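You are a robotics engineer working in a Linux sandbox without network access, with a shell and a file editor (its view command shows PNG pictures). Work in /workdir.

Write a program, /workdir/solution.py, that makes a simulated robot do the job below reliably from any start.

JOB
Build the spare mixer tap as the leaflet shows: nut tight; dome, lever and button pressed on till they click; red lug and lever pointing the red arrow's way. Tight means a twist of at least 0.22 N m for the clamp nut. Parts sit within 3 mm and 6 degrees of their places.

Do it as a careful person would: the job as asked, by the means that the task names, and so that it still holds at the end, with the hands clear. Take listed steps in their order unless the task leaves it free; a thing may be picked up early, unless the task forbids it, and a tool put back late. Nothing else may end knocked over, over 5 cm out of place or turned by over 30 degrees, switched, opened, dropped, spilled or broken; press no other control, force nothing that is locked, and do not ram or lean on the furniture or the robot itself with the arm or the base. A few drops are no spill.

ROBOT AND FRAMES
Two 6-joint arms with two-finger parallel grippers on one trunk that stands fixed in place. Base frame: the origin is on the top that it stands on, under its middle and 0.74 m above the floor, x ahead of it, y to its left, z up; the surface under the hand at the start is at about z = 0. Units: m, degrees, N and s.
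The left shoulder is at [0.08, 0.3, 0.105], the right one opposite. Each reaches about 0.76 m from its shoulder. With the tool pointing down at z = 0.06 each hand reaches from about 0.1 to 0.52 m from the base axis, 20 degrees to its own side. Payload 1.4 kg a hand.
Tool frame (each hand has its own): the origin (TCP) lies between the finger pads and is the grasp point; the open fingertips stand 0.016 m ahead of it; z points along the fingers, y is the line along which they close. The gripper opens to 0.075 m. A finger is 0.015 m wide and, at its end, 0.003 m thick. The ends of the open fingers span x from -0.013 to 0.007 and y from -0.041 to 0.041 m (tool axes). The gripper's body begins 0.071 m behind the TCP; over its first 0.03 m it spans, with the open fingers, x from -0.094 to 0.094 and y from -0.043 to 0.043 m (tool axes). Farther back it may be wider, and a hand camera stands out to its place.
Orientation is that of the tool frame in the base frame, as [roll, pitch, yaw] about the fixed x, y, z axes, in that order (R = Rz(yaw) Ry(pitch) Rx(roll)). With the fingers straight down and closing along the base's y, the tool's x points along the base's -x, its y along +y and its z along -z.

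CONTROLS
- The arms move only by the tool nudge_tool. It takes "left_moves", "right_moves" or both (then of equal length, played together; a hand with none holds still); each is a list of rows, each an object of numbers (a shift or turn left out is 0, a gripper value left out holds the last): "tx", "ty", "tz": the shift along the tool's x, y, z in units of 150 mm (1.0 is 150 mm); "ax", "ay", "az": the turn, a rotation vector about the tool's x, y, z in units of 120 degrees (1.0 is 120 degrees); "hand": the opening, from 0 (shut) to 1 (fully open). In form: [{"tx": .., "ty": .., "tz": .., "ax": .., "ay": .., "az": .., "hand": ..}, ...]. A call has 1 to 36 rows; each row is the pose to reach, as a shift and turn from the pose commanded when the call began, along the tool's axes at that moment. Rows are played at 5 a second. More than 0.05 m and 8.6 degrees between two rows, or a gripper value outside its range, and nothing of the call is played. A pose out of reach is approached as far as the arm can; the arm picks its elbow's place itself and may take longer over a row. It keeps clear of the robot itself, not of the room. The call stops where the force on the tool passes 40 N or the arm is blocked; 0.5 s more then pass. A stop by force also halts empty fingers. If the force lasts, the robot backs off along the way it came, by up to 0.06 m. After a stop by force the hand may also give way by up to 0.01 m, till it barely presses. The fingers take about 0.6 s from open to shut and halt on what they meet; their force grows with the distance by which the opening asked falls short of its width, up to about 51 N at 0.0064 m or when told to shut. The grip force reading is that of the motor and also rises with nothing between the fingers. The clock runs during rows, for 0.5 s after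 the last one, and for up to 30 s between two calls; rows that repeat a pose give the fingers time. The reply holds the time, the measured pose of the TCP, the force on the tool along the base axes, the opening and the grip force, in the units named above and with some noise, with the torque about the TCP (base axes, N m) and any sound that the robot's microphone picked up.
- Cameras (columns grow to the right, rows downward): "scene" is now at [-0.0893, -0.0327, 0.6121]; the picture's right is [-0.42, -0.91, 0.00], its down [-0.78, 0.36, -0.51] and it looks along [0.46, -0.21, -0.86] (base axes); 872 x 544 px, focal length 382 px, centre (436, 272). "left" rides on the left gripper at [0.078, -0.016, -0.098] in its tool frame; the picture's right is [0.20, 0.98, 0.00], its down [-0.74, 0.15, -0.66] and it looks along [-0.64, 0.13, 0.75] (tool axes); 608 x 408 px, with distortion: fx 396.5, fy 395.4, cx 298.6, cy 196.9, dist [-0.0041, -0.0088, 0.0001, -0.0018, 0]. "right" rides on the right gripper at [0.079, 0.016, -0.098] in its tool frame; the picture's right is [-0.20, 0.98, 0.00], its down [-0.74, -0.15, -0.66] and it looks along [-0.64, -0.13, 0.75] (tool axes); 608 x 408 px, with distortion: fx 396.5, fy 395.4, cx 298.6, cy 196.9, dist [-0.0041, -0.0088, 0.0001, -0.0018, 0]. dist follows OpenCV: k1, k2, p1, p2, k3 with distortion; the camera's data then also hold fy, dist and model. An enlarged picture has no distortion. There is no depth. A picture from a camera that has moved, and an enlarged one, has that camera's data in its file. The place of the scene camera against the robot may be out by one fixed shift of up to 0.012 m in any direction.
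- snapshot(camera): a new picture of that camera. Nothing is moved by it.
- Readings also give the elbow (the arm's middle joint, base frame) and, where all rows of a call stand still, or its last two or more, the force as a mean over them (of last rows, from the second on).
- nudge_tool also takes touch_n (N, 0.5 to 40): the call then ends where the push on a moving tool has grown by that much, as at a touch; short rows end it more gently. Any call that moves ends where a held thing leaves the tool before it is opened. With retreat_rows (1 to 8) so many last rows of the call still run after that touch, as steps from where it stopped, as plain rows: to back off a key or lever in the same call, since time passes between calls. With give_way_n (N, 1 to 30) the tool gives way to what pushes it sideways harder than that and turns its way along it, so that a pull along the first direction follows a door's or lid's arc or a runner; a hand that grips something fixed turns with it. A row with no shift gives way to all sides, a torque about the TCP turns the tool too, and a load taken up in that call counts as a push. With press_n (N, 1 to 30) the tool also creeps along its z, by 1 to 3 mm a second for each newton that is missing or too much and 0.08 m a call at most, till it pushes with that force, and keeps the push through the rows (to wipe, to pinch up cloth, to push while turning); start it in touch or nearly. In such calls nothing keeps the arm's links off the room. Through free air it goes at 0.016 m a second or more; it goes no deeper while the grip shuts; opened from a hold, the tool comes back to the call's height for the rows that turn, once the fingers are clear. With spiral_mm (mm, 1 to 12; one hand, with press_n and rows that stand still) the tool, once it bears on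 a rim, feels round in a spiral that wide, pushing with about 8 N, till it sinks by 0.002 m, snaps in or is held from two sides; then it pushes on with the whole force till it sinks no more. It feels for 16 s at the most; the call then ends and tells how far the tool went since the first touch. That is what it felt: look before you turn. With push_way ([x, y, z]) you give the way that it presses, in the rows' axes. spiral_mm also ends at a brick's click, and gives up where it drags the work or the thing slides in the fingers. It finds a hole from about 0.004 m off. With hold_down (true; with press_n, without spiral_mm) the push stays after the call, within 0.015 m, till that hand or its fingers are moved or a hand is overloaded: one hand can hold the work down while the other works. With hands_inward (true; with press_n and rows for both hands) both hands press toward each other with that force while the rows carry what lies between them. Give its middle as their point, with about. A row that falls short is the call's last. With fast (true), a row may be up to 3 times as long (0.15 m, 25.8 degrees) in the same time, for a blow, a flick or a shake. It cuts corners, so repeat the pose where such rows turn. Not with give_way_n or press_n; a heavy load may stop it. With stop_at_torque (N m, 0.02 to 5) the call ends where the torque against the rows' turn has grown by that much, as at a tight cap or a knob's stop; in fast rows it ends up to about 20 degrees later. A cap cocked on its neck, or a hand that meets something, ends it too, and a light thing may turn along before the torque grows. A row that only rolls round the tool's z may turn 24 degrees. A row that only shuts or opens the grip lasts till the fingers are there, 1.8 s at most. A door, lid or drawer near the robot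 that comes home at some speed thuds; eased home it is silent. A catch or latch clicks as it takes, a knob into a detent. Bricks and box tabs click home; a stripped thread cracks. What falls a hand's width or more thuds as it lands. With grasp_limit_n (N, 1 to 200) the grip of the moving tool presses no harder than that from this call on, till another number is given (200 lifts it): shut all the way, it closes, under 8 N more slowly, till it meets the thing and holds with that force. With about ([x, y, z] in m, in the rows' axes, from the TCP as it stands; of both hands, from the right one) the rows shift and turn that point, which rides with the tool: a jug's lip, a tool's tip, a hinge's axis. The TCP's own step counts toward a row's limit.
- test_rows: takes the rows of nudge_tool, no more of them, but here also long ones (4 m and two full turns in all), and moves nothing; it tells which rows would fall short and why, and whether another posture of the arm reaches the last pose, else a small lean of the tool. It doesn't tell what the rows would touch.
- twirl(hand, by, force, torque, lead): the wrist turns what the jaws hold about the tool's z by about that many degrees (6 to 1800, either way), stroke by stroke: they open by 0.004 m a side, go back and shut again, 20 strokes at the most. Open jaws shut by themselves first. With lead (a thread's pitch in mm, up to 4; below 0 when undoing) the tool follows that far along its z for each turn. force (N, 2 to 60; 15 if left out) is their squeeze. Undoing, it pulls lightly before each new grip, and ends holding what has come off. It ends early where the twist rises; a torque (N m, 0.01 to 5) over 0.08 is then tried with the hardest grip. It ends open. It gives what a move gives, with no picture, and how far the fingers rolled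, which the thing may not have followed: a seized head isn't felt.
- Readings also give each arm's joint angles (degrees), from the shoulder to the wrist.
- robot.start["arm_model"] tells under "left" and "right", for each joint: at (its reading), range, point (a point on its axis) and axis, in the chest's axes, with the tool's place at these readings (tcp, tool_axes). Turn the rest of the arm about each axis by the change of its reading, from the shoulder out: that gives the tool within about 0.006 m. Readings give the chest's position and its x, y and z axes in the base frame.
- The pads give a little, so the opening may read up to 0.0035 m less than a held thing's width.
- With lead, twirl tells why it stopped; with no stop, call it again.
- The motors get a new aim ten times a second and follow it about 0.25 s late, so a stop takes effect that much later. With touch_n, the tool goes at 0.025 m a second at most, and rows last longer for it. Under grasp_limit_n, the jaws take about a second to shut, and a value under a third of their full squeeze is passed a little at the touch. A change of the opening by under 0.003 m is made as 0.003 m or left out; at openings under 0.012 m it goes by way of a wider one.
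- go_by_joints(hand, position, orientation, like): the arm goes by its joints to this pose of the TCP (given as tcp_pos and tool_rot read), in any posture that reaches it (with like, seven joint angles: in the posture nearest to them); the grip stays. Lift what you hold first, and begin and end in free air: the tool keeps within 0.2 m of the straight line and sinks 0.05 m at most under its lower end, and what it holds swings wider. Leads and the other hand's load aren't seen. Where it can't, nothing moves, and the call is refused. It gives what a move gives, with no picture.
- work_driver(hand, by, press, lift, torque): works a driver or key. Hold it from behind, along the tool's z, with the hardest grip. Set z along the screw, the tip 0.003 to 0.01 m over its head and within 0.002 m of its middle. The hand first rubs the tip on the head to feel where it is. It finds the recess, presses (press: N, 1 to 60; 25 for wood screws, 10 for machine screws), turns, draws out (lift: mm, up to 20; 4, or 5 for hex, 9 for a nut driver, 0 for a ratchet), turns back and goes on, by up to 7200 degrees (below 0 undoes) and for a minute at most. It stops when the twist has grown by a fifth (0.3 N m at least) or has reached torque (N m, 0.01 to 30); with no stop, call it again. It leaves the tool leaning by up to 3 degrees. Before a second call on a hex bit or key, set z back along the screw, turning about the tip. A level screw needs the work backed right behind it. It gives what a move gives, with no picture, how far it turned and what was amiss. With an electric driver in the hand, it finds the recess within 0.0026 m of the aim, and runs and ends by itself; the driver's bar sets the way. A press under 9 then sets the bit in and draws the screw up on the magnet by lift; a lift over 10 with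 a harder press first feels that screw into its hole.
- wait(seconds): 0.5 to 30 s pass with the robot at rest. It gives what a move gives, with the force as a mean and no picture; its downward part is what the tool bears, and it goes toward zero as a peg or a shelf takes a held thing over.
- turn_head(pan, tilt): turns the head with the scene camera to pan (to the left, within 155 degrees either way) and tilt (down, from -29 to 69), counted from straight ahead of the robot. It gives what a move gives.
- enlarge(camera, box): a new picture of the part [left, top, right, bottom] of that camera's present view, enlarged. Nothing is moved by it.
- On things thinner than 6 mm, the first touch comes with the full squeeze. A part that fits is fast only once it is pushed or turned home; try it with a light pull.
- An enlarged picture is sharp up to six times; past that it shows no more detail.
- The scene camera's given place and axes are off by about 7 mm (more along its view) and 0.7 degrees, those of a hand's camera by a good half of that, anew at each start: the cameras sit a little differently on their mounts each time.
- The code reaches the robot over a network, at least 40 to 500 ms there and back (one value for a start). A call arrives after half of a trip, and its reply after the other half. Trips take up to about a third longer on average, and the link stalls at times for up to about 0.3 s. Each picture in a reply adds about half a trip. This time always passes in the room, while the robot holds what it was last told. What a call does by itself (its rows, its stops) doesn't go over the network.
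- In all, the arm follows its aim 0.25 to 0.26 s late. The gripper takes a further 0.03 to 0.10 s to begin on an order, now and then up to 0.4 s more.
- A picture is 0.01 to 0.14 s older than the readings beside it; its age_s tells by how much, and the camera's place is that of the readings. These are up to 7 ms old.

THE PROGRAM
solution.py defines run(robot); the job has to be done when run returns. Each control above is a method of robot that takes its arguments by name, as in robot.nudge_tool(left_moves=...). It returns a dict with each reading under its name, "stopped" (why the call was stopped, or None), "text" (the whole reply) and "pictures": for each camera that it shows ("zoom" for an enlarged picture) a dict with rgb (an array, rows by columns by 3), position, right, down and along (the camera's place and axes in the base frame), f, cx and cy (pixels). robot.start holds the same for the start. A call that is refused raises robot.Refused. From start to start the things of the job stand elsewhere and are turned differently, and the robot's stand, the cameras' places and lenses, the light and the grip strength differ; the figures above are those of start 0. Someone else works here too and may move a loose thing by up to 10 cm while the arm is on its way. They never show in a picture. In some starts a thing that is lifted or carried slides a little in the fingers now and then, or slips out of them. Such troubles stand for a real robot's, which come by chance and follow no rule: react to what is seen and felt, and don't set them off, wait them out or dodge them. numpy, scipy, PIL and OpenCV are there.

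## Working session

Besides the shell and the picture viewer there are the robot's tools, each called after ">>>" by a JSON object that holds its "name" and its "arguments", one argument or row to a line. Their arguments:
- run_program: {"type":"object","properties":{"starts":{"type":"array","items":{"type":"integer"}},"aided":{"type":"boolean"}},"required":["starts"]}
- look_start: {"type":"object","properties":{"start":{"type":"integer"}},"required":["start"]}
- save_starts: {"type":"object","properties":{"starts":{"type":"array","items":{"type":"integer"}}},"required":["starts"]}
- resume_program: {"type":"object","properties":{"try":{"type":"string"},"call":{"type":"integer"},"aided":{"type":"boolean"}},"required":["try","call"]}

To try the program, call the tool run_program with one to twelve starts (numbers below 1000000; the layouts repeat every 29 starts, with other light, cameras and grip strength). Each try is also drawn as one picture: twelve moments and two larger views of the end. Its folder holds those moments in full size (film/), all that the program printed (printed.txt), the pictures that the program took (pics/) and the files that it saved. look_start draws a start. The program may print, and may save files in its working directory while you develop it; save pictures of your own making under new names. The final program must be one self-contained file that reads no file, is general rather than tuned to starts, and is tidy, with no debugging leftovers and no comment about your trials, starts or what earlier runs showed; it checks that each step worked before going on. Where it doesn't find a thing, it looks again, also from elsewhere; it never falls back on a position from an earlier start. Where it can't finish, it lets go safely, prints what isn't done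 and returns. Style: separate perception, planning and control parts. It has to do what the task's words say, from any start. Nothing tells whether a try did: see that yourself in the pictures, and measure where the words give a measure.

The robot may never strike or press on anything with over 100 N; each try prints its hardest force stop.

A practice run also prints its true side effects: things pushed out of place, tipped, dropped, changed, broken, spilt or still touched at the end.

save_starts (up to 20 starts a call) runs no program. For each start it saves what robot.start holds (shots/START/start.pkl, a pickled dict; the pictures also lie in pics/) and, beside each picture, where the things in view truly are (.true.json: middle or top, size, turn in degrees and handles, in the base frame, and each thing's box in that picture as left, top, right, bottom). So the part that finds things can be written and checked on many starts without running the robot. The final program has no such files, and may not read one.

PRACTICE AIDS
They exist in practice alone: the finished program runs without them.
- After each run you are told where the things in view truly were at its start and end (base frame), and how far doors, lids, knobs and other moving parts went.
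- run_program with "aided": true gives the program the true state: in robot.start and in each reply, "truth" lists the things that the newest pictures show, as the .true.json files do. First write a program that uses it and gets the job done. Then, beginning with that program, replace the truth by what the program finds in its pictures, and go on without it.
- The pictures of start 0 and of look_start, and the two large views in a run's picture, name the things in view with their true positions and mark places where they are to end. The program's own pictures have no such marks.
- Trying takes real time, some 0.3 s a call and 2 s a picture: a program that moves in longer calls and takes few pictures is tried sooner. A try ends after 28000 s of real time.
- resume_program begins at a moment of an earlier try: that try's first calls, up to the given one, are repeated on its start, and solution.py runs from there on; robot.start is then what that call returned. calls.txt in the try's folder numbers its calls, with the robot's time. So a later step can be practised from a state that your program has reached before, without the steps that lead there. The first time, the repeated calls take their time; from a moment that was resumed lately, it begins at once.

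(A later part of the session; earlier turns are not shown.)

```bash
cd /workdir; sed -n 291,540p src/f_planning.py
```

```text
        (pinch(k * 90 * DEG, lean, 34, 46), 7.0 if k % 2 else 10.2, lean_cost(lean) + 0.3 * (1 - k % 2),
         100 * i + 50 + k, True) for i, lean in enumerate(LEANS) for k in range(4)]


def spout_grasps():
    """Grasps round the pipe; away from the point of balance the spout may droop in the fingers."""
    rows = [(shift(x * MM, 0, z * MM) @ turn_y(-40 * DEG) @ turn_x(roll * DEG) @ tool_axes(flip, lean * DEG)
             @ shift(x=2 * MM), width, cost + (lean / 50) ** 2)
            for x, z, width, cost in ((97, 81, 26, 0), (78, 64.7, 24.7, 0.5), (60, 49.4, 23.6, 1.5))
            for flip in (0, math.pi) for roll in range(-90, 91, 15) for lean in range(-45, 46, 15)]
    return [row + (k, True) for k, row in enumerate(rows)]


class Step:
    """One picture of the leaflet. Heights (millimetres) are those of the part's origin: where it meets the
    tap, where it has been led onto each narrow place, and where it comes to rest. A part that clicks on has
    a crown: the height of its top and the gap between the fingertips that press on it."""

    def __init__(self, shape, grasps, squeeze, yaws, heights, rest=np.eye(4), crown=None):
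        self.shape, self.grasps, self.squeeze = shape, Grasps(shape, grasps), squeeze
        self.yaws, self.rest, self.crown = np.array(yaws), rest, crown
        self.entry, *self.stages, self.home = np.array(heights) * MM
        self.keyed = len(yaws) < 3

    def targets(self, board):
        return np.array([board @ shift(z=self.home) @ turn_z(yaw) for yaw in self.yaws])


def leaflet_steps():
    ring = round_grasps(48, 0, 10.5)
    return [Step(GASKET, plate_grasps(56, ((-2.5, 0), (0, 1))), 20, (0, math.pi), (POST_TOP, 119, 100, 55, DECK)),
            Step(PLATE, plate_grasps(55, ((0, 0),)), 50, (0, math.pi), (POST_TOP, 119, 100, 56, 45)),
            Step(RING, ring, 16, HEADINGS, (POST_TOP, 119, 100, 62, 56)),
            Step(SPOUT, spout_grasps(), 60, HEADINGS, (POST_TOP, 119, 104, 70, 64),
                 rest=shift(z=12.3 * MM) @ turn_y(30 * DEG)),
            Step(RING, ring, 16, HEADINGS, (POST_TOP, 119, 105.2)),
            Step(CARTRIDGE, cartridge_grasps(), 30, (0,), (POST_TOP, 119, 109, 105)),
            Step(NUT, round_grasps(43, 3, 14), 35, HEADINGS, (156.5, 131, 121)),
            Step(DOME, round_grasps(50, 2, 13), 60, HEADINGS, (156.5, 138, 126, 114.5), crown=(25.7, 26)),
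            Step(LEVER, round_grasps(36, 2, 13, symmetric=False), 60, (0,), (156.5, 149, 141), crown=(22, 16)),
            Step(BUTTON, round_grasps(17, 0, 9), 60, HEADINGS, (168.5, 163), crown=(10.5, 0))]


def taking_costs(space, T, lift, grasps, chosen):
    """Cost of taking (or setting down) a thing at pose T with each chosen grasp."""
    at, width = T @ grasps.T[chosen], grasps.width[chosen]
    return space.posture_cost([(at, opened(width)), (at @ shift(z=-BACK_OFF / 2), opened(width)),
                               (at @ shift(z=-BACK_OFF), opened(width)), (raised(at, lift), width)])


def fitting_costs(space, step, board, grips, widths, least=3.5 * DEG):
    """Cost of fitting a part held by each grip (tool in the part's frame), for each of the step's yaws."""
    targets, rise = step.targets(board), step.entry + HOVER - step.home
    gap = np.minimum(space.load_gap(targets, step.shape, space.loose),
                     space.load_gap(raised(targets, rise), step.shape, space.loose))
    at, width = targets[None] @ grips[:, None], widths[:, None]
    low = raised(at, 0.003 * (step.shape is GASKET))
    cost = space.posture_cost([(low, opened(width)), (raised(at, rise), width), (raised(at, rise / 2), width),
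                               (low @ shift(z=-BACK_OFF), opened(width))], least)
    cost += np.where(gap > 0.004, 2 * np.clip(1 - gap / 0.04, 0, 1) ** 2, np.inf)
    if step.shape is SPOUT:
        alive = np.isfinite(cost)
        gap = space.sight_gap(space.arm.joints(raised(at[alive], rise)), apply(board, (0, 0, step.entry + 0.03)))
        cost[alive] += np.where(gap > 0.015, 2 * np.clip(1 - gap / 0.05, 0, 1), np.inf)
        cost += 0.4 * np.abs(wrap(step.yaws))
    return cost


def family_costs(space, step, board):
    """Cost of fitting the part with a grasp of each family."""
    grasps = step.grasps
    costs, first = np.full(len(grasps.first), np.inf), grasps.first[grasps.fits[grasps.first]]
    costs[grasps.family[first]] = fitting_costs(space, step, board, grasps.T[first], grasps.width[first]).min(1)
    return costs


def free_spots(room, thing, rest, yaws):
    """Poses on the mat at which the thing could be set down, and how cramped each is."""
    spots = np.array([shift(x, y) @ turn_z(yaw) @ rest for x in np.arange(0.12, 0.55, 0.035)
                      for y in np.arange(-0.65, 0.65, 0.035) for yaw in yaws])
    skins = carried(spots, thing.shape.skin)
    bases = [solid for arm in room.arms.values() for solid in placed([block(-50, 50, -105, 105, -105, 50)], arm.base)]
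    gap = distance(room.solids([thing]) + bases, skins).min(1)
    on_mat = (skins[:, :, :2] @ room.mat[:, :2].T + room.mat[:, 2] < -0.03).all((1, 2))
    keep = (gap > 0.012) & on_mat
    return spots[keep], 2 * (1 - gap[keep] / FAR) ** 2


class Carry:
    """Which arm takes a part with which grasp, and the spot at which it is set down if it can't go home at once."""

    def __init__(self, cost, side, grasp, spot=None):
        self.cost, self.side, self.grasp, self.spot = cost, side, grasp, spot


def plan_carry(room, thing, step, fines):
    """The cheapest way home for a part, at once or by way of the mat; fines add to the cost of each arm's grasps."""
    grasps, spaces, takes, fits, plans = step.grasps, {}, {}, {}, []
    for side in room.arms:
        spaces[side] = space = room.space(side, [thing])
        takes[side] = grasps.cost + fines[side] + taking_costs(space, thing.T, room.lift(thing), grasps, slice(None))
        fits[side] = family_costs(space, step, room.board.T)
        total = takes[side] + fits[side][grasps.family]
        plans.append(Carry(total.min(), side, int(total.argmin())))
    if min(plan.cost for plan in plans) > 5.5 + min(fit.min() for fit in fits.values()):
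        plans += plan_relays(room, thing, step, spaces, takes, fits)
    return min(plans, key=lambda plan: plan.cost)


def plan_relays(room, thing, step, spaces, takes, fits):
    """Carries to spots on the mat from which the part can be taken anew and fitted."""
    grasps = step.grasps
    spots, cramped = free_spots(room, thing, step.rest, HEADINGS[::3] if step.keyed or step.shape is SPOUT else [0])
    depth = np.minimum(0, (hand_ball_centres(step.rest @ grasps.T, opened(grasps.width))[..., 2] - HAND_BALLS[:, 3]).min(1))
    legs = []
    for setting_down in (True, False):
        options = {}
        for side, space in spaces.items():
            if setting_down:
                by_family = np.full(len(grasps.first), np.inf)
                np.minimum.at(by_family, grasps.family, takes[side])
            else:
                by_family = fits[side] + grasps.cost[grasps.first]
            cost = np.where(depth < -0.0012, np.inf, by_family[grasps.family])
            usable = np.flatnonzero(cost < cost.min() + 3) if np.isfinite(cost.min()) else []
            if len(usable):
                chosen = usable[::math.ceil(len(usable) / 47)]
                at = spots[:, None] @ grasps.T[chosen]
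                reach = space.posture_cost([(at, None), (raised(at, 0.03), None)])
                options[side] = chosen, cost[chosen], (reach + cost[chosen]).min(1)
        if not options:
            return []
        legs.append(options)
    hopes = cramped + sum(np.min([hope for _, _, hope in options.values()], axis=0) for options in legs)
    hopes += np.linalg.norm(spots[:, :2, 3] - thing.T[:2, 3], axis=1)
    plans = []
    for k in np.argsort(hopes)[:min(150, np.isfinite(hopes).sum())]:
        if plans and min(plan.cost for plan in plans) < hopes[k] + 3.0:
            break
        best = []
        for options in legs:
            costs = [(cost + taking_costs(spaces[side], spots[k], 0.025, grasps, chosen), side, chosen)
                     for side, (chosen, cost, _) in options.items()]
            best.append(min((c.min(), side, chosen[c.argmin()]) for c, side, chosen in costs))
        (down, side, grasp), (up, _, _) = best
        kin = np.flatnonzero(grasps.family == grasps.family[grasp])
        taken = kin[takes[side][kin].argmin()]
        plans.append(Carry(down + up + cramped[k] + 2.0, side, int(taken),
                           spots[k] @ grasps.T[grasp] @ inv(grasps.T[taken])))
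    return plans


def plan_put_down(room, space, thing, step, grip, width):
    """A pose on the mat at which the thing can be set down as it is held."""
    spots, cost = free_spots(room, thing, step.rest, HEADINGS[::3])
    cost += 8 * np.abs(np.linalg.norm(spots[:, :2, 3] - space.arm.base[:2, 3], axis=1) - 0.3) \
        + 3 * np.abs(spots[:, 1, 3]) + space.posture_cost([(spots @ grip, None)])
    best = np.argsort(cost)[:400]
    at = spots[best] @ grip
    cost = cost[best] + space.posture_cost([(raised(at, 0.003), opened(width)), (raised(at, 0.025), width),
                                            (at @ shift(z=-BACK_OFF), opened(width))])
    if not np.isfinite(cost).any():
        raise Trouble(f"there is no place for the {thing.shape.name}")
    return spots[best[cost.argmin()]]


def leading_run(cost, q):
    """For each row of poses along an arc: how many of them, from the first on, can be passed without a jump."""
    smooth = np.nan_to_num(np.abs(np.diff(q, axis=1, prepend=q[:, :1])).max(-1), nan=9.0) < 25 * DEG
    return np.cumprod(np.isfinite(cost) & smooth, axis=1).sum(1)


def plan_stroke(space, T, grasps):
    """For the nut at pose T: the grasp at which the best clockwise stroke begins, and that stroke's angle."""
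    at = T @ grasps.T
    cost = space.posture_cost([(at, opened(grasps.width)), (raised(at, -0.005), opened(grasps.width))], 4 * DEG)
    ends = cost + space.posture_cost([(at @ shift(z=-BACK_OFF), opened(grasps.width))])
    start = np.arange(len(at))
    arcs = start[:, None] - start[:, None] % len(HEADINGS) + (start[:, None] - np.arange(19)) % len(HEADINGS)
    count = leading_run(ends[arcs], space.arm.joints(at)[arcs])
    merit = np.where(np.arange(19) < count[:, None], np.arange(19) - 2 * np.maximum.accumulate(cost[arcs], axis=1), -99)
    grasp, steps = np.unravel_index(np.argmax(merit - grasps.cost[:, None]), merit.shape)
    return int(grasp), steps * 10 * DEG


def swivel_arcs(room, spout, yaw):
    """The spout's poses along each free way round from where it points to that yaw, the shorter first."""
    now = yaw_of(inv(room.board.T) @ spout.T)
    short = wrap(yaw - now)
    solids = room.solids(fitted=False) + [solid for side in room.arms for solid in room.arm_solids(side, PARKED[side])]
    for angle in (short, short - math.copysign(2 * math.pi, short)):
        arc = np.array([room.board.T @ shift(z=spout.T[2, 3]) @ turn_z(now + a)
                        for a in np.linspace(0, angle, 2 + int(abs(angle) / (8 * DEG)))])
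        gaps = distance(solids, carried(arc, SPOUT.skin)).min(1)
        if gaps.min() >= min(0.012, gaps[0] - 0.002, gaps[-1] - 0.002):
            yield arc


def plan_swivel(space, arc, grips, widths, costs):
    """The grip that takes the spout farthest along an arc: (merit, grip, number of the arc's poses passed)."""
    at, width = arc[None] @ grips[:, None], widths[:, None]
    cost = space.posture_cost([(at, opened(width))], 3 * DEG)
    count = leading_run(cost, space.arm.joints(at))
    ends = np.full(cost.shape, np.inf)
    alive = np.arange(len(arc)) < count[:, None]
    ends[alive] = space.posture_cost([(at[alive] @ shift(z=-BACK_OFF), np.broadcast_to(opened(width), cost.shape)[alive])])
    merit = np.arange(len(arc)) + 4 * (np.arange(len(arc)) == len(arc) - 1) \
        - np.maximum.accumulate(cost, axis=1) - ends - ends[:, :1] - costs[:, None]
    merit[:, 0] = -np.inf
    grip, last = np.unravel_index(np.argmax(merit), merit.shape)
    return merit[grip, last], int(grip), int(last) + 1


def hindrance(room, spout, yaw, steps):
    """How much harder than usual these steps are while the spout points along that yaw."""
    before, total = spout.T, 0.0
    spout.T = room.board.T @ shift(z=before[2, 3]) @ turn_z(yaw)
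    for step in steps:
        grasps, spaces = step.grasps, [room.space(side) for side in room.arms]
        costs = [min((family_costs(space, step, room.board.T) + grasps.cost[grasps.first]).min() for space in spaces)]
        if step.shape is NUT:
            span = max(plan_stroke(space, room.board.T @ shift(z=step.home), grasps)[1] for space in spaces)
            costs[0] += 2 * max(0, 100 * DEG / (span + 1e-6) - 1)
        for thing in room.all(step.shape):
            costs.append(min((taking_costs(room.space(side, [thing]), thing.T, room.lift(thing), grasps, slice(None))
                              + grasps.cost).min() for side in room.arms))
        total += np.clip(np.array(costs) - 2.0, 0, 20).sum()
    spout.T = before
    return total


def best_spout_yaw(room, spout, steps):
    """Where the spout should point during these steps: the arrow's way, unless it is in the hands' way there."""
    best = hindrance(room, spout, 0.0, steps), 0.0
    for yaw in np.array([30, -30, 60, -60, 90, -90, 120, -120]) * DEG:
        trouble = 3.0 + 0.5 * abs(yaw)
        if trouble < best[0] and next(swivel_arcs(room, spout, yaw), None) is not None:
            best = min(best, (trouble + hindrance(room, spout, yaw, steps), yaw))
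    return best[1]


def plan_press(space, T, step):
    """Cost and tool pose for pressing a part at pose T down with the fingertips on its top."""
    height, gap = step.crown
    poses = T @ np.array([pinch(heading, lean, height, height) for lean in LEANS for heading in HEADINGS])
    cost = space.posture_cost([(raised(poses, 0.003), gap * MM), (raised(poses, 0.025), gap * MM)])
    strained = (lambda q: q + strain(q, np.r_[-PRESS_FORCES[-1] * UP, 0, 0, 0]))(space.arm.joints(poses))
    cost += np.where(joint_margin(strained) > 0, 0, 6) + np.repeat((LEANS / (25 * DEG)) ** 2, len(HEADINGS))
    return cost.min(), poses[cost.argmin()]
```

```bash
cd /workdir; cat src/g_control.py src/i_survey.py src/j_job.py
```

```text
# ======================================================================================
# CONTROL: the robot's calls, and moving one hand along joint paths
# ======================================================================================

ROW_KEYS = ("tx", "ty", "tz", "ax", "ay", "az")
ROW_UNITS = np.array([0.15] * 3 + [120 * DEG] * 3)
ROW_SHIFT, ROW_TURN, ROWS_PER_CALL = 0.04, 7.2 * DEG, 24
FRICTION_LAG = np.array([0.15, 0.24, 0.22, 0.22, 0.22, 0.22]) * DEG


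class Trouble(Exception):
    """A step did not work out."""


class Stopped(Trouble):
    """The robot ended a move early."""


class Missing(Trouble):
    """A thing is not where it was."""


class Awkward(Trouble):
    """A part lies badly in the fingers."""


class Rig:
    """The robot, with its newest readings and the number of clicks heard."""

    def __init__(self, robot):
        self.robot, self.readings, self.clicks, self.hands = robot, dict(robot.start), 0, []
        self.lenses = {name: View(picture) for name, picture in robot.start["pictures"].items()}

    def call(self, name, **arguments):
        try:
            reply = getattr(self.robot, name)(**arguments)
        except self.robot.Refused as refusal:
            raise Trouble(f"{name} was refused: {refusal}")
        self.readings.update(reply)
        heard = reply["text"].partition("heard:")[2].partition("\n")[0]
        self.clicks += "snap" in heard or "click" in heard
        return reply

    def picture(self, camera, around=None):
        """A new view, enlarged round some points in the camera's frame if they are given."""
        if around is None:
            return View(self.call("snapshot", camera=camera)["pictures"][camera])
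        lens = self.lenses[camera]
        size = np.array([lens.width, lens.height], float)
        uv = np.clip(lens.pixels(around.reshape(-1, 3)), 0, size)
        half = size / 2 * np.clip((np.ptp(uv, axis=0) / size).max(), 1 / 6, 1)
        middle = np.clip((uv.min(0) + uv.max(0)) / 2, half, size - half)
        box_ = [int(round(v)) for v in (*(middle - half), *(middle + half))]
        return View(self.call("enlarge", camera=camera, box=box_)["pictures"]["zoom"])


class Head:
    """The scene camera; error is how it truly sits against its told pose."""

    def __init__(self, rig):
        self.rig, self.error, self.angles = rig, np.eye(4), None
        self.told = rig.lenses["scene"].told

    def camera(self):
        return self.told @ self.error

    def turn(self, pan, tilt):
        """Turns to these degrees, and gives the whole view."""
        if self.angles != (pan, tilt):
            self.rig.call("turn_head", pan=pan, tilt=tilt)
            self.angles = pan, tilt
        return self.picture()

    def picture(self, around=None):
        """A new view, enlarged round some points in the base frame."""
        view = self.rig.picture("scene", None if around is None else apply(inv(self.camera()), around))
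        self.told = view.told
        view.T = self.camera()
        return view


class Hand:
    """Moves one arm. Joints are as the robot reads them; poses are true ones, by the arm's model.
    load is the thing in the fingers, held its pose in the tool's frame and width the opening when it was taken."""

    def __init__(self, rig, side):
        self.rig, self.side = rig, side
        self.arm = ArmModel(side, inv(self.read_pose()) @ rig.lenses[side].told)
        self.load = self.held = self.width = None
        self.resume()
        rig.hands.append(self)

    def resume(self):
        """Takes the measured pose as the commanded one, as the robot does after a stop."""
        self.aim, self.goal, self.trim, self.push = self.read_pose(), self.q(), np.zeros(6), np.zeros(6)
        self.doubt = 2 * self.scatter()

    def scatter(self):
        """Covariance of the pose at which friction lets the tool come to rest."""
        J = jacobian(self.goal, np.zeros(3)) * FRICTION_LAG[:, None]
        return J.T @ J + np.diag([0.4 * MM] * 3 + [0.001] * 3) ** 2

    def check_aim(self):
        """The commanded pose is known only as a sum of rows; each miss in free air corrects it a little."""
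        base, scatter = ARM_BASES[self.side], self.scatter()
        gain = self.doubt @ np.linalg.inv(self.doubt + scatter)
        miss = untwist(forward(self.q())[0] @ inv(forward(self.goal)[0]))
        self.aim = base @ twist(gain @ miss) @ inv(base) @ self.aim
        self.doubt += 0.04 * scatter - gain @ self.doubt

    def reading(self, name):
        return np.array(self.rig.readings[f"{self.side}_{name}"], float)

    def read_pose(self):
        return pose(self.reading("tcp_pos"),
                    Rotation.from_euler("xyz", self.reading("tool_rot"), degrees=True).as_matrix())

    def q(self):
        return inverse(inv(ARM_BASES[self.side]) @ self.read_pose(), stretch=True)

    def tool(self):
        return self.arm.tool(self.q())

    def camera(self):
        return self.tool() @ self.arm.mount

    def part(self):
        return self.tool() @ self.held

    def opening(self):
        return float(self.reading("opening"))

    def picture(self, around=None):
        """A new view from the hand's camera, enlarged round some points in the base frame."""
        view = self.rig.picture(self.side, None if around is None else apply(inv(self.camera()), around))
        view.T = self.camera()
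        return view

    def nudge(self, poses, opening=None, **options):
        """One call through commanded poses."""
        rows = [dict(zip(ROW_KEYS, map(float, untwist(inv(self.aim) @ T) / ROW_UNITS))) for T in poses]
        if opening is not None:
            for row in rows:
                row["hand"] = float(np.clip(opening / FULL_OPENING, 0, 1))
        reply = self.rig.call("nudge_tool", **{f"{self.side}_moves": rows}, **options)
        self.aim, why = poses[-1], reply["stopped"] or ("out of reach" in reply["text"] and "out of reach")
        if why:
            for hand in self.rig.hands:
                hand.resume()
        if self.load is not None and self.opening() < self.width - min(0.004, self.width / 2):
            thing, self.load = self.load, None
            raise Missing(f"the {thing.shape.name} slipped out of the fingers")
        if why:
            raise Stopped(f"the {self.side} arm was stopped: {why}")

    def command(self, q, push):
        """Joints to ask for so that the soft arm stands at q, bears its load and exerts the push
        (force and torque at the tool's origin, along the base's axes)."""
        if self.load is not None:
            lift = self.load.shape.weight * UP
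            lever = self.arm.tool(q)[:3, :3] @ apply(self.held, self.load.shape.balance)
            push = push + np.r_[lift, np.cross(lever, lift)]
        return q + self.trim + strain(q + self.arm.zeros, push)

    def follow(self, path, push=0.0, pace=1.0, hold=0, opening=None, rows=None, **options):
        """Glides through a dense path of joints while the push changes evenly to the one given."""
        if np.isnan(path).any():
            raise Trouble("a pose is out of reach")
        pushes = np.linspace(self.push, push + np.zeros(6), len(path) + 1)[1:]
        commands = []
        for q, step, wrench in zip(path, np.diff(path, axis=0, prepend=self.goal[None]), pushes):
            self.trim += (FRICTION_LAG * np.sign(step) - self.trim) * (1 - np.exp(-np.abs(step) / (0.5 * DEG)))
            commands.append(self.command(q, wrench))
        commands = np.array(commands)
        T = np.concatenate([[inv(ARM_BASES[self.side]) @ self.aim], forward(commands)[0]])
        commands = np.vstack([inverse(T[0], stretch=True), commands])
        turn = Rotation.from_matrix(T[1:, :3, :3] @ T[:-1, :3, :3].transpose(0, 2, 1)).magnitude()
        effort = np.maximum(np.linalg.norm(np.diff(T[:, :3, 3], axis=0), axis=1) / ROW_SHIFT, turn / ROW_TURN) / pace
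        effort = np.r_[0, np.cumsum(effort + 1e-9)]
        count = math.ceil(effort[-1] + 1.6) if effort[-1] > 0.4 else 1
        speeds = np.minimum(1, np.minimum(0.5 * (np.arange(count) + 1), 0.3 * (count - np.arange(count))))
        speeds = speeds if rows is None else np.ones(rows)
        marks = np.r_[np.cumsum(speeds) / speeds.sum(), np.ones(hold)] * effort[-1]
        poses = ARM_BASES[self.side] @ forward(np.array([np.interp(marks, effort, c) for c in commands.T]).T)[0]
        self.goal, self.push = path[-1], pushes[-1]
        for chunk in np.array_split(poses, math.ceil(len(poses) / ROWS_PER_CALL)):
            self.nudge(chunk, opening, **options)

    def through(self, corners, **options):
        self.follow(np.vstack([np.linspace(a, b, 25) for a, b in zip(corners, corners[1:])]), hold=1, **options)
        self.check_aim()

    def line(self, *targets, **options):
        """Moves the tool along straight lines through true poses."""
        stops = [self.arm.tool(self.goal), *targets]
        poses = [moved(A, share * offset(A, B)) for A, B in zip(stops, targets) for share in np.linspace(0, 1, 12)]
        self.follow(self.arm.joints(np.array(poses)), **options)

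    def miss(self, point=np.zeros(3)):
        """How far a point of the tool, and the tool's axes, are from where they should be."""
        return offset(self.tool() @ pose(point), self.arm.tool(self.goal) @ pose(point))

    def settle(self, within, upright, point=FINGERTIP, tries=3):
        """Closes in on the goal in free air till a point of the tool is within a distance of it, level and upright."""
        for _ in range(tries):
            miss = self.miss(point)
            if max(norm(miss[:2]), 0.04 * norm(miss[3:])) < within and abs(miss[2]) < upright:
                break
            miss[2] *= abs(miss[2]) > upright / 2
            wanted = moved(self.tool() @ pose(point), miss) @ pose(-point)
            self.trim = np.clip(self.trim + np.nan_to_num(self.arm.joints(wanted) - self.q()), -1.5 * DEG, 1.5 * DEG)
            self.follow(self.goal[None], self.push, hold=1)

    def pressing(self, force, point, torque=(0, 0, 0)):
        """The push with which the hand exerts a force at a point, and a torque."""
        return np.r_[force, np.cross(point - self.arm.tool(self.goal)[:3, 3], force) + torque]

    def fingers(self, opening, squeeze=None):
        """Opens or shuts the grip where it is."""
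        options = {} if squeeze is None else {"grasp_limit_n": squeeze}
        self.nudge([self.aim], opening, **options)
        return self.opening()


# ======================================================================================
# PERCEPTION: keeping the room up to date with the scene camera
# ======================================================================================

AHEAD = (-10, 57)


class Surveyor:
    """Finds the things on the mat and measures those on the tap, while the arms are parked."""

    def __init__(self, worker):
        self.worker, self.room, self.head = worker, worker.room, worker.head

    def face_board(self):
        if self.head.angles != AHEAD:
            self.head.turn(*AHEAD)

    def blockers(self, view, without=()):
        back = inv(view.T)
        return [(thing.shape.mesh, back @ thing.T) for thing in self.room.things if thing not in without]

    def inspect(self, thing, step):
        """Measures a part on the tap and puts its pose right; tells whether it is there at all."""
        board, shape = self.room.board.T, step.shape
        self.face_board()
        yaw = yaw_of(inv(board) @ thing.T)
        yaw = step.yaws[np.abs(wrap(step.yaws - yaw)).argmin()] if step.keyed else yaw
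        rises = np.arange(-0.004 * (shape is NUT), min(step.entry - step.home, 0.03) + 0.002, 0.004)
        homes = [shift(z=step.home + rise) @ turn_z(yaw) for rise in rises]
        if shape is SPOUT:
            homes += [homes[0] @ turn_z(aside * DEG) for aside in (-12, -9, -6, -3, 3, 6, 9, 12)]
        view = self.head.picture(np.vstack([apply(board @ T, shape.skin) + 0.012 * way
                                            for T in homes for way in CORNERS]))
        swing = {SPOUT: 0.15, CARTRIDGE: 0.06, LEVER: 0.06, GASKET: 0.02, PLATE: 0.02}.get(shape, 1e-4)
        T, fit = locate_on_tap(view, board, self.room.tap_mesh([thing]), shape, homes, swing, [])
        if fit.support > 0.4:
            thing.T = board @ T
        return fit.support > 0.4


# ======================================================================================
# THE JOB: the leaflet's steps in their order, each checked and tried again where it failed
# ======================================================================================

ATTEMPTS = 8


class Job:
    def __init__(self, robot):
        self.worker = Worker(robot)
        self.room, self.hands, self.surveyor = self.worker.room, self.worker.hands, Surveyor(self.worker)
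        self.steps, self.done = leaflet_steps(), 0
        self.spout_step = next(step for step in self.steps if step.shape is SPOUT)

    def persist(self, action, *arguments):
        """Tries an action till it works, clearing up after each mishap."""
        for _ in range(ATTEMPTS // 2 - 1):
            try:
                return action(*arguments)
            except Trouble as trouble:
                self.clear_up(trouble)
        return action(*arguments)

    def holder(self):
        return next((hand for hand in self.hands.values() if hand.load is not None), None)

    def clear_up(self, trouble, keep=False):
        """Frees the hands, sets down what they hold unless it is to be kept, and looks round again."""
        print(f"{trouble}; trying again")
        for _ in range(3):
            try:
                for hand in self.hands.values():
                    if np.abs(hand.goal - PARKED[hand.side]).max() > 3 * DEG:
                        self.worker.withdraw(hand)
                if self.holder() and not keep:
                    self.put_down(self.holder())
                self.worker.park()
                return self.surveyor.survey(self.steps[self.done:])
            except Trouble as more:
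                print(f"{more} while clearing up")

    def put_down(self, hand):
        step = next(step for step in self.steps if step.shape is hand.load.shape)
        self.worker.set_down(hand, plan_put_down(self.room, self.worker.space(hand), hand.load, step,
                                                 inv(hand.held), hand.opening()))

    def prepare(self):
        self.worker.unfold()
        self.persist(self.surveyor.survey, self.steps)
        for hand in self.hands.values():
            self.persist(self.worker.calibrate, hand)
            self.persist(self.worker.park)

    def fetch(self, step, fines):
        """Gets a part of this step into a hand, and by way of the mat if need be, so that it can go home."""
        for _ in range(4):
            under_spout = apply(self.room.board.T, (0.13, 0, 0))
            plans = [(plan_carry(self.room, thing, step, fines), thing) for thing in self.room.all(step.shape)]
            if not plans:
                raise Missing(f"the {step.shape.name} was not found")
            carry, thing = min(plans, key=lambda plan: plan[0].cost - 99 * self.room.on_tap(plan[1].T)
                               - 5 * (norm(plan[1].T[:3, 3] - under_spout) < 0.13))
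            if not np.isfinite(carry.cost):
                raise Trouble(f"the {step.shape.name} cannot be taken where it lies")
            hand, grips = self.hands[carry.side], step.grasps.T
            alike = np.einsum("nij,ij->n", grips[:, :3, :3], grips[carry.grasp, :3, :3]) > 2.85
            self.worker.park(but=hand)
            try:
                self.worker.take(hand, thing, step, carry.grasp)
            except Trouble as trouble:
                fines[carry.side] += alike * (1.0 if isinstance(trouble, Missing) else 4.0)
                raise
            if carry.spot is None:
                return hand
            self.worker.set_down(hand, carry.spot)
            self.worker.park()
            self.surveyor.survey(self.steps[self.done:])
        raise Trouble(f"no grasp brings the {step.shape.name} home")

    def seated(self, thing, step):
        """Whether the part shows on the tap at its height, level and turned the right way."""
        self.worker.park()
        if not self.surveyor.inspect(thing, step):
            return False
        T = inv(self.room.board.T) @ thing.T
        turned = np.abs(wrap(step.yaws - yaw_of(T))).min() if step.keyed else 0.0
        return T[2, 3] < step.home + (0.0045 if step.crown else 0.0025) and tilt_of(T) < 5 * DEG and turned < 5 * DEG

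    def mount(self, step):
        """Brings one part home on the tap; returns it."""
        fines, misses = {side: np.zeros(len(step.grasps.T)) for side in self.hands}, 0
        for _ in range(ATTEMPTS):
            thing = None
            try:
                if not self.holder():
                    self.make_way()
                hand = self.holder() or self.fetch(step, fines)
                thing, clicks = hand.load, self.worker.rig.clicks
                thing.T = self.worker.hover(hand, step)
                home = self.worker.slide_on(hand, step, thing.T)
                if step.crown:
                    self.worker.press(hand, home[:3, 3], clicks)
                self.worker.let_go(hand)
                if self.seated(thing, step):
                    return thing
                raise Trouble(f"the {step.shape.name} does not sit right")
            except Trouble as trouble:
                misses += 1
                self.clear_up(trouble, keep=misses % 2 == 1 and not isinstance(trouble, Awkward))
                if thing and not self.holder() and self.room.on_tap(thing.T) and self.seated(thing, step):
                    return thing
        raise Trouble(f"the {step.shape.name} could not be fitted")

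    def make_way(self):
        """Swivels the spout aside where it hinders the next step."""
        later = self.steps[self.done:]
        for spout in self.room.all(SPOUT, fitted=True):
            now = yaw_of(inv(self.room.board.T) @ spout.T)
            if later[0] is self.steps[self.steps.index(self.spout_step) + 1] or hindrance(self.room, spout, now, later[:1]) > 5:
                self.point_spout(best_spout_yaw(self.room, spout, later))

    def point_spout(self, yaw):
        """Swivels the spout till it shows pointing along that yaw from the arrow."""
        spout = self.room.all(SPOUT, fitted=True)[0]
        for _ in range(6):
            self.worker.park()
            if not self.surveyor.inspect(spout, self.spout_step):
                raise Missing("the spout does not show on the tap")
            if abs(wrap(yaw_of(inv(self.room.board.T) @ spout.T) - yaw)) < (12 if yaw else 3) * DEG:
                return
            self.worker.swivel(spout, self.spout_step, yaw)
        raise Trouble("the spout does not point the right way")

    def screw_down(self, nut, step):
        self.worker.tighten(nut, step)
        self.worker.park()
        if self.surveyor.inspect(nut, step) and nut.T[2, 3] > step.home - 0.002:
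            raise Trouble("the nut has not gone down")

    def click_home(self, thing, step):
        if not self.worker.press_on_top(thing, step):
            raise Trouble(f"the {step.shape.name} did not click")

    def build(self):
        for step in self.steps[self.done:]:
            clicks = self.worker.rig.clicks
            thing = self.mount(step)
            thing.fitted = True
            if step.shape is NUT:
                self.persist(self.screw_down, thing, step)
            if step.crown and self.worker.rig.clicks == clicks:
                self.persist(self.click_home, thing, step)
            self.done += 1
        self.persist(self.point_spout, 0.0)

    def give_up(self, trouble):
        """Lets go safely and tells what is left to do."""
        self.clear_up(trouble)
        left = [step.shape.name for step in self.steps[self.done:]] or ["the spout's direction"]
        print(f"Not done: {', '.join(left)}.")


def run(robot):
    job = Job(robot)
    try:
        job.prepare()
        job.build()
        print("The tap is built.")
    except Trouble as trouble:
        job.give_up(trouble)
```

```bash
cd /workdir; cat src/h_skills.py
```

```text
# ======================================================================================
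# CONTROL: the skills from which the job is put together
# ======================================================================================

PITCH = 1.5 * MM
TIGHT = 0.34


class Worker:
    """The head and the two hands in their room."""

    def __init__(self, robot):
        self.rig, self.room = Rig(robot), Room()
        self.head = Head(self.rig)
        self.hands = {side: Hand(self.rig, side) for side in ARM_BASES}
        self.room.arms = {side: hand.arm for side, hand in self.hands.items()}

    def space(self, hand, without=()):
        other = self.hands[other_side(hand.side)]
        return self.room.space(hand.side, [*without, hand.load, other.load], other.q())

    def travel(self, hand, goal, opening=None, margin=0.022):
        """Takes a hand and what it holds to these joints by a free way."""
        if np.isnan(goal).any():
            raise Trouble("a pose is out of reach")
        load = hand.load and (hand.load.shape, hand.held)
        corners = self.space(hand).path(hand.goal, goal, max(opening or 0, hand.opening()), load, margin)
        if corners is None:
            raise Trouble("there is no free way")
        hand.through(corners, pace=0.8 if load else 1.0, opening=opening)

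    def park(self, but=None):
        for hand in self.hands.values():
            if hand is not but and np.abs(hand.goal - PARKED[hand.side]).max() > 3 * DEG:
                self.travel(hand, PARKED[hand.side])

    def unfold(self):
        """Draws both hands up and back from where they begin, before anything is known of the room."""
        for hand in self.hands.values():
            hand.through([hand.goal, FOLDED, PARKED[hand.side]])

    def blockers(self, hand, view, without=()):
        """The fingers and the things that may hide something in this view."""
        back = inv(view.T)
        near = [thing for thing in self.room.things if thing not in without and thing is not hand.load
                and norm(thing.middle() - view.T[:3, 3]) < 0.25 + thing.shape.radius]
        return [(fingers_at(hand.opening()), inv(hand.arm.mount))] + [(t.shape.mesh, back @ t.T) for t in near]

    def calibrate(self, hand):
        """Finds the camera's mount from the fingers, and the arm's true geometry from views of the board."""
        arm, board, views = hand.arm, self.room.board, []
        self.travel(hand, FOLDED)
        for opening in (FULL_OPENING, 0.02):
            hand.fingers(opening)
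            views.append((hand.picture(), hand.opening()))
        arm.seen_mount = find_mount(arm.seen_mount, views)
        arm.adopt(arm.x)
        for attempt in range(10):
            if len(arm.sightings) >= 5:
                return
            goal = next_board_view(self.space(hand), board, hand.goal, attempt)
            self.travel(hand, goal, FULL_OPENING, margin=0.022 if len(arm.sightings) > 1 else 0.05)
            view = hand.picture()
            seen, fit = sight_board(view, board, self.blockers(hand, view, [board]), len(arm.sightings) < 2)
            if fit.support > 0.4 and fit.count > 80:
                arm.learn(hand.q(), seen @ POST_MARK, board.T @ POST_MARK, SIGHTING_WEIGHTS)
        if len(arm.sightings) < 3:
            raise Trouble(f"the {hand.side} camera did not find the board")

    # ---------------------------------------------------------------- taking and setting down

    def look_at(self, hand, thing, reach=0.012):
        """Looks closely at a thing and puts its pose right."""
        view, shape = hand.picture(surroundings(thing.T, thing.shape, reach)), thing.shape
        tilt = 0.05 if shape is SPOUT or tilt_of(thing.T) > 2 * DEG else 0.006
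        turns_ = {CARTRIDGE: (-0.5, 0, 0.5), LEVER: (-0.12, 0, 0.12)}.get(shape, (0,))
        yaw = {CARTRIDGE: 0.4, LEVER: 0.12, SPOUT: 0.05, GASKET: 0.04, PLATE: 0.04}.get(shape, 1e-4)
        T, fit = locate(view, shape.mesh, thing.T, [reach / 2, reach / 2, 0.002, tilt, tilt, yaw],
                        self.blockers(hand, view, [thing]), reach, turns_)
        if fit.support < 0.4:
            raise Missing(f"the {shape.name} is not where it was")
        return T

    def close_on(self, hand, at, width, squeeze):
        """Moves the open fingers in from behind to the tool pose at, and shuts them on something that wide."""
        hand.line(at @ shift(z=-0.7 * BACK_OFF), raised(at, 0.003), pace=0.6, hold=1)
        hand.settle(0.9 * MM, 3 * MM, tries=2)
        on_mat = apply(at, HAND_BALLS[:, :3])[:, 2].min() < 0.003
        hand.line(at, hold=1, push=hand.pressing(-1.5 * on_mat * UP, apply(at, FINGERTIP)))
        if not on_mat:
            hand.settle(1.2 * MM, 1.2 * MM, tries=2)
        before = hand.tool()
        if not -0.0045 < hand.fingers(0.0, squeeze) - width < 0.003:
            self.back_off(hand, width)
            raise Trouble("the fingers did not close on the part")
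        return before

    def back_off(self, hand, width):
        """Takes the strain off the arm, opens the fingers and draws them back."""
        hand.line(hand.tool())
        hand.fingers(opened(width))
        hand.line(hand.tool() @ shift(z=-BACK_OFF), pace=0.6)

    def take(self, hand, thing, step, grasp):
        """Picks a thing up with one of the step's grasps."""
        grip, width = step.grasps.T[grasp], step.grasps.width[grasp]
        self.travel(hand, hand.arm.joints(thing.T @ grip @ shift(z=-BACK_OFF)), opened(width))
        thing.T = self.look_at(hand, thing)
        at, lift = thing.T @ grip, self.room.lift(thing)
        hand.held = inv(self.close_on(hand, at, width, step.squeeze)) @ thing.T
        hand.held[1, 3] = inv(grip)[1, 3]
        hand.load, hand.width = thing, hand.opening()
        hand.line(raised(at, lift), pace=0.4, hold=1)

    def let_go(self, hand):
        thing, hand.load = hand.load, None
        thing.T = hand.part()
        self.back_off(hand, hand.opening())

    def set_down(self, hand, spot):
        """Puts the held thing on the mat at this pose."""
        shape = hand.load.shape
        self.travel(hand, hand.arm.joints(raised(spot, 0.025) @ inv(hand.held)))
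        view = hand.picture(surroundings(hand.part(), shape, 0.012))
        held, fit = locate_held(view, shape, hand.held, hand.arm.mount, hand.opening(), 0.006)
        if fit.support > 0.45 and hand.arm.margin(hand.arm.joints(spot @ inv(held))) > 0:
            hand.held = held
        self.lower(hand, spot)
        self.bear_down(hand, spot, 3.0)
        self.let_go(hand)

    def withdraw(self, hand):
        """Gets a hand out of close quarters after a mishap, with what it still holds."""
        hand.line(hand.tool(), pace=0.5)
        if hand.load is not None:
            hand.load.T = hand.part()
            rise = self.room.lift(hand.load) if self.room.on_tap(hand.load.T) else 0.05 - hand.load.T[2, 3]
            goals = [raised(hand.tool(), rise * share) for share in (1, 0.7, 0.4) if rise > 0]
        elif self.space(hand).gaps(hand.q(), opened(hand.opening())).min() < 0.012:
            hand.fingers(opened(hand.opening()))
            goals = [hand.tool() @ shift(z=-BACK_OFF * share) for share in (1, 0.7, 0.4)]
        else:
            goals = []
        for goal in goals:
            if hand.arm.margin(hand.arm.joints(goal)) > -1 * DEG:
                return hand.line(goal, pace=0.3)

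    # ---------------------------------------------------------------- fitting

    def look_at_fit(self, hand, height, reach):
        """Measures the held part and the tap in one view; returns the board's pose as it shows from here."""
        tool, shape = hand.tool(), hand.load.shape
        corners = CORNERS * (0.05 if shape in (GASKET, PLATE) else 0.03 + reach)
        around = np.vstack([apply(tool @ hand.held, (0, 0, min(shape.top, 0.04) / 2)) + corners,
                            apply(self.room.board.T, (0, 0, height - 0.02)) + corners])
        view = (self.head if shape is SPOUT else hand).picture(around)
        board, held = locate_fit(view, self.room.board.T, self.room.tap_mesh(), height, shape, tool, hand.held,
                                 hand.opening(), reach)
        if held is not None:
            hand.held = held
        return board if held is not None else None

    def hover(self, hand, step):
        """Brings the held part exactly over its place; returns the part's pose at home."""
        board, yaw, found = self.room.board.T, None, 0
        for look in range(7):
            costs = fitting_costs(self.space(hand), step, self.room.board.T, inv(hand.held)[None],
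                                  np.array([hand.opening()]), 1 * DEG)[0]
            if not np.isfinite(costs.min()):
                raise Awkward(f"the {step.shape.name} cannot be fitted as it is held")
            if yaw is None or costs[yaw] > costs.min() + 4:
                yaw, found = costs.argmin(), 0
                above = shift(z=step.entry + HOVER) @ turn_z(step.yaws[yaw])
                q = hand.arm.joints(np.array([raised(board, more) @ above @ inv(hand.held) for more in (0.012, 0.006, 0)]))
                self.travel(hand, q[np.argmax(hand.arm.margin(q) >= min(2 * DEG, hand.arm.margin(q).max()))])
            seen = self.look_at_fit(hand, step.entry, (0.003 if found else 0.005) * (1 + look // 3))
            if seen is None:
                seen = self.look_at_fit(hand, step.entry, 0.012)
            if seen is None:
                raise Missing(f"the {step.shape.name} and the tap do not show together")
            board, found = seen, found + 1
            miss = offset(hand.part(), board @ above)
            if found > 1 and norm(miss[:2]) < (0.6 + 0.2 * found) * MM and norm(miss[3:]) < (0.6 + 0.2 * found) * DEG:
                return board @ shift(z=step.home) @ turn_z(step.yaws[yaw])
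            if hand.arm.margin(hand.arm.joints(board @ above @ inv(hand.held))) > 0:
                hand.line(board @ above @ inv(hand.held), pace=0.5, hold=1)
                hand.settle(0.6 * MM, 3 * MM, point=hand.held[:3, 3], tries=2)
        raise Trouble(f"the {step.shape.name} could not be lined up")

    @staticmethod
    def lower(hand, T):
        """Lowers the held part toward the pose T; tells by how much it stays above it."""
        hand.line(T @ inv(hand.held), pace=0.25, hold=1)
        return hand.part()[2, 3] - T[2, 3]

    @staticmethod
    def bear_down(hand, T, force):
        """Pushes the held part straight down from where it sticks above the pose T; tells by how much it stays
        above T."""
        at = raised(T, max(0.0, hand.part()[2, 3] - T[2, 3]))
        hand.line(at @ inv(hand.held), pace=0.25, hold=1, push=hand.pressing(-force * UP, at[:3, 3]))
        return hand.part()[2, 3] - T[2, 3]

    @staticmethod
    def feel_round(hand, T, swing):
        """Moves the part, as it is pushed down, in a spiral round the pose T till it sinks; tells if it did."""
        at = raised(T, hand.part()[2, 3] - T[2, 3])
        for turn in range(5):
            poses = [moved(at, [a * math.cos(a) * 0.2 * MM, a * math.sin(a) * 0.2 * MM, 0, 0, 0,
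                                swing * min(1, a / 9) * math.sin(a * 0.75)])
                     for a in np.linspace(turn, turn + 1, 25) * 2 * math.pi]
            hand.follow(hand.arm.joints(np.array(poses) @ inv(hand.held)), hand.push, rows=8 + 3 * turn)
            if hand.part()[2, 3] < at[2, 3] - 0.002:
                return True
        return False

    def slide_on(self, hand, step, home):
        """Leads the held part over each narrow place down to its home, and gives that as it was felt; where the
        part jams it is lifted off again."""
        swing = step.keyed * (2.5 if step.shape.radius > 0.1 else 6) * DEG
        for height in (*step.stages, step.home):
            rise = height - step.home
            allowed = 0.004 if step.crown or rise else 0.0025
            lag, forces = self.lower(hand, raised(home, rise)), [2.5, 5.5]
            while lag > allowed and forces:
                before, lag = lag, self.bear_down(hand, raised(home, rise), forces[0])
                if lag > max(allowed, before - 0.0015):
                    if self.feel_round(hand, home, swing):
                        home = pose(np.r_[hand.part()[:2, 3], home[2, 3]], home[:3, :3])
                    else:
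                        forces.pop(0)
                    lag = hand.part()[2, 3] - home[2, 3] - rise
            if lag > allowed:
                self.lower(hand, raised(home, step.entry + HOVER - step.home))
                raise Trouble(f"the {step.shape.name} did not slide on")
        self.bear_down(hand, home, 2.5)
        return home

    def press(self, hand, point, clicks):
        """Presses down at a point, harder and harder, till it clicks or the fingers slide; tells if it clicked."""
        at = hand.tool()
        for force in PRESS_FORCES:
            push = hand.pressing(-force * UP, point)
            if self.rig.clicks > clicks or hand.tool()[2, 3] < at[2, 3] - 0.011 \
                    or joint_margin(hand.command(hand.goal, push)) < -1.5 * DEG:
                break
            hand.follow(hand.goal[None], push, pace=0.35, hold=1)
        hand.line(hand.tool(), pace=0.5)
        return self.rig.clicks > clicks

    def press_on_top(self, thing, step):
        """Presses a part that sits on the tap with the fingertips; tells if it clicked."""
        self.park()
        (cost, at), hand = min(((plan_press(self.space(hand, [thing]), thing.T, step), hand)
                                for hand in self.hands.values()), key=lambda plan: plan[0][0])
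        if not np.isfinite(cost):
            raise Trouble(f"the {step.shape.name} cannot be reached from above")
        self.travel(hand, hand.arm.joints(raised(at, 0.025)), 0.03)
        at = self.look_at(hand, thing, 0.004) @ inv(thing.T) @ at
        hand.line(raised(at, 0.005), pace=0.4, hold=1, opening=step.crown[1] * MM)
        hand.settle(0.6 * MM, 2 * MM)
        hand.line(at, pace=0.15, hold=1, push=hand.pressing(-3 * UP, apply(at, FINGERTIP)))
        clicked = self.press(hand, apply(at, FINGERTIP), self.rig.clicks)
        hand.line(raised(at, 0.025), pace=0.5)
        return clicked

    # ---------------------------------------------------------------- turning

    def tighten(self, nut, step):
        """Runs the nut down stroke by stroke and draws it tight."""
        (grasp, span), hand = max(((plan_stroke(self.space(hand, [nut]), nut.T, step.grasps), hand)
                                   for hand in self.hands.values()), key=lambda plan: plan[0][1])
        if span < 30 * DEG:
            raise Trouble("the nut cannot be turned")
        grip, width = step.grasps.T[grasp], step.grasps.width[grasp]
        self.park(but=hand)
        self.travel(hand, hand.arm.joints(nut.T @ grip @ shift(z=-BACK_OFF)), opened(width))
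        T = self.look_at(hand, nut, 0.004)
        T = pose(T[:3, 3], nut.T[:3, :3])
        self.close_on(hand, T @ grip, width, step.squeeze)
        angles = np.linspace(0, span - 6 * DEG, 30)
        for _ in range(math.ceil(1700 * DEG / angles[-1])):
            sink = np.minimum(angles * PITCH / (2 * math.pi), max(0.0, T[2, 3] - step.home + 0.005))
            arc = hand.arm.joints(np.array([raised(T, -dz) @ turn_z(-a) @ grip for a, dz in zip(angles, sink)]))
            try:
                hand.follow(arc, hand.pressing(-3 * UP, T[:3, 3]), stop_at_torque=0.2)
            except Stopped:
                if self.draw_tight(hand, T[:3, 3]):
                    self.back_off(hand, width)
                    return
            T = raised(T, -sink[np.abs(arc - hand.q()).sum(1).argmin()])
            hand.fingers(width + 0.012)
            back = hand.arm.joints(np.array([T @ turn_z(-a) @ grip for a in angles]))
            hand.follow(back[np.abs(back - hand.q()).sum(1).argmin()::-1], hold=1)
            hand.fingers(0.0, step.squeeze)
        self.back_off(hand, width)
        raise Trouble("the nut did not get tight")

    @staticmethod
    def draw_tight(hand, axis):
        """With the hardest grip turns slowly on about an upright axis; tells whether the twist got high enough."""
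        hand.fingers(0.0, 60)
        start, best = hand.tool(), 0.0
        for angle in np.arange(3, 40, 2) * DEG:
            ahead = pose(axis) @ turn_z(-angle) @ pose(-axis) @ start
            if hand.arm.margin(hand.arm.joints(ahead)) < 0 or best > TIGHT or (angle > 12 * DEG and best < 0.12):
                break
            hand.line(ahead, pace=0.2, hold=2)
            best = max(best, min(hand.reading("moment")[2], -(hand.miss()[5] + 0.7 * DEG) * JOINT_STIFFNESS[5]))
        return best > TIGHT

    def swivel(self, spout, step, yaw):
        """Leads the spout round by its pipe toward a yaw, as far as one grasp can take it."""
        grasps = step.grasps
        plans = [(*plan_swivel(self.space(hand, [spout]), arc, grasps.T, grasps.width, grasps.cost / 3), hand, arc)
                 for arc in list(swivel_arcs(self.room, spout, yaw))[:1] for hand in self.hands.values()]
        merit, grasp, count, hand, arc = max(plans, key=lambda plan: plan[0], default=(-np.inf,) + (None,) * 4)
        if not np.isfinite(merit):
            raise Trouble("the spout cannot be swivelled")
        grip, width = grasps.T[grasp], grasps.width[grasp]
        self.park(but=hand)
        self.travel(hand, hand.arm.joints(arc[0] @ grip @ shift(z=-BACK_OFF)), opened(width))
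        self.close_on(hand, arc[0] @ grip, width, 15)
        hand.line(*(arc[1:count] @ grip), pace=0.5, hold=1)
        hand.settle(1.0 * MM, 5 * MM, tries=2)
        spout.T = arc[count - 1]
        self.back_off(hand, width)
```

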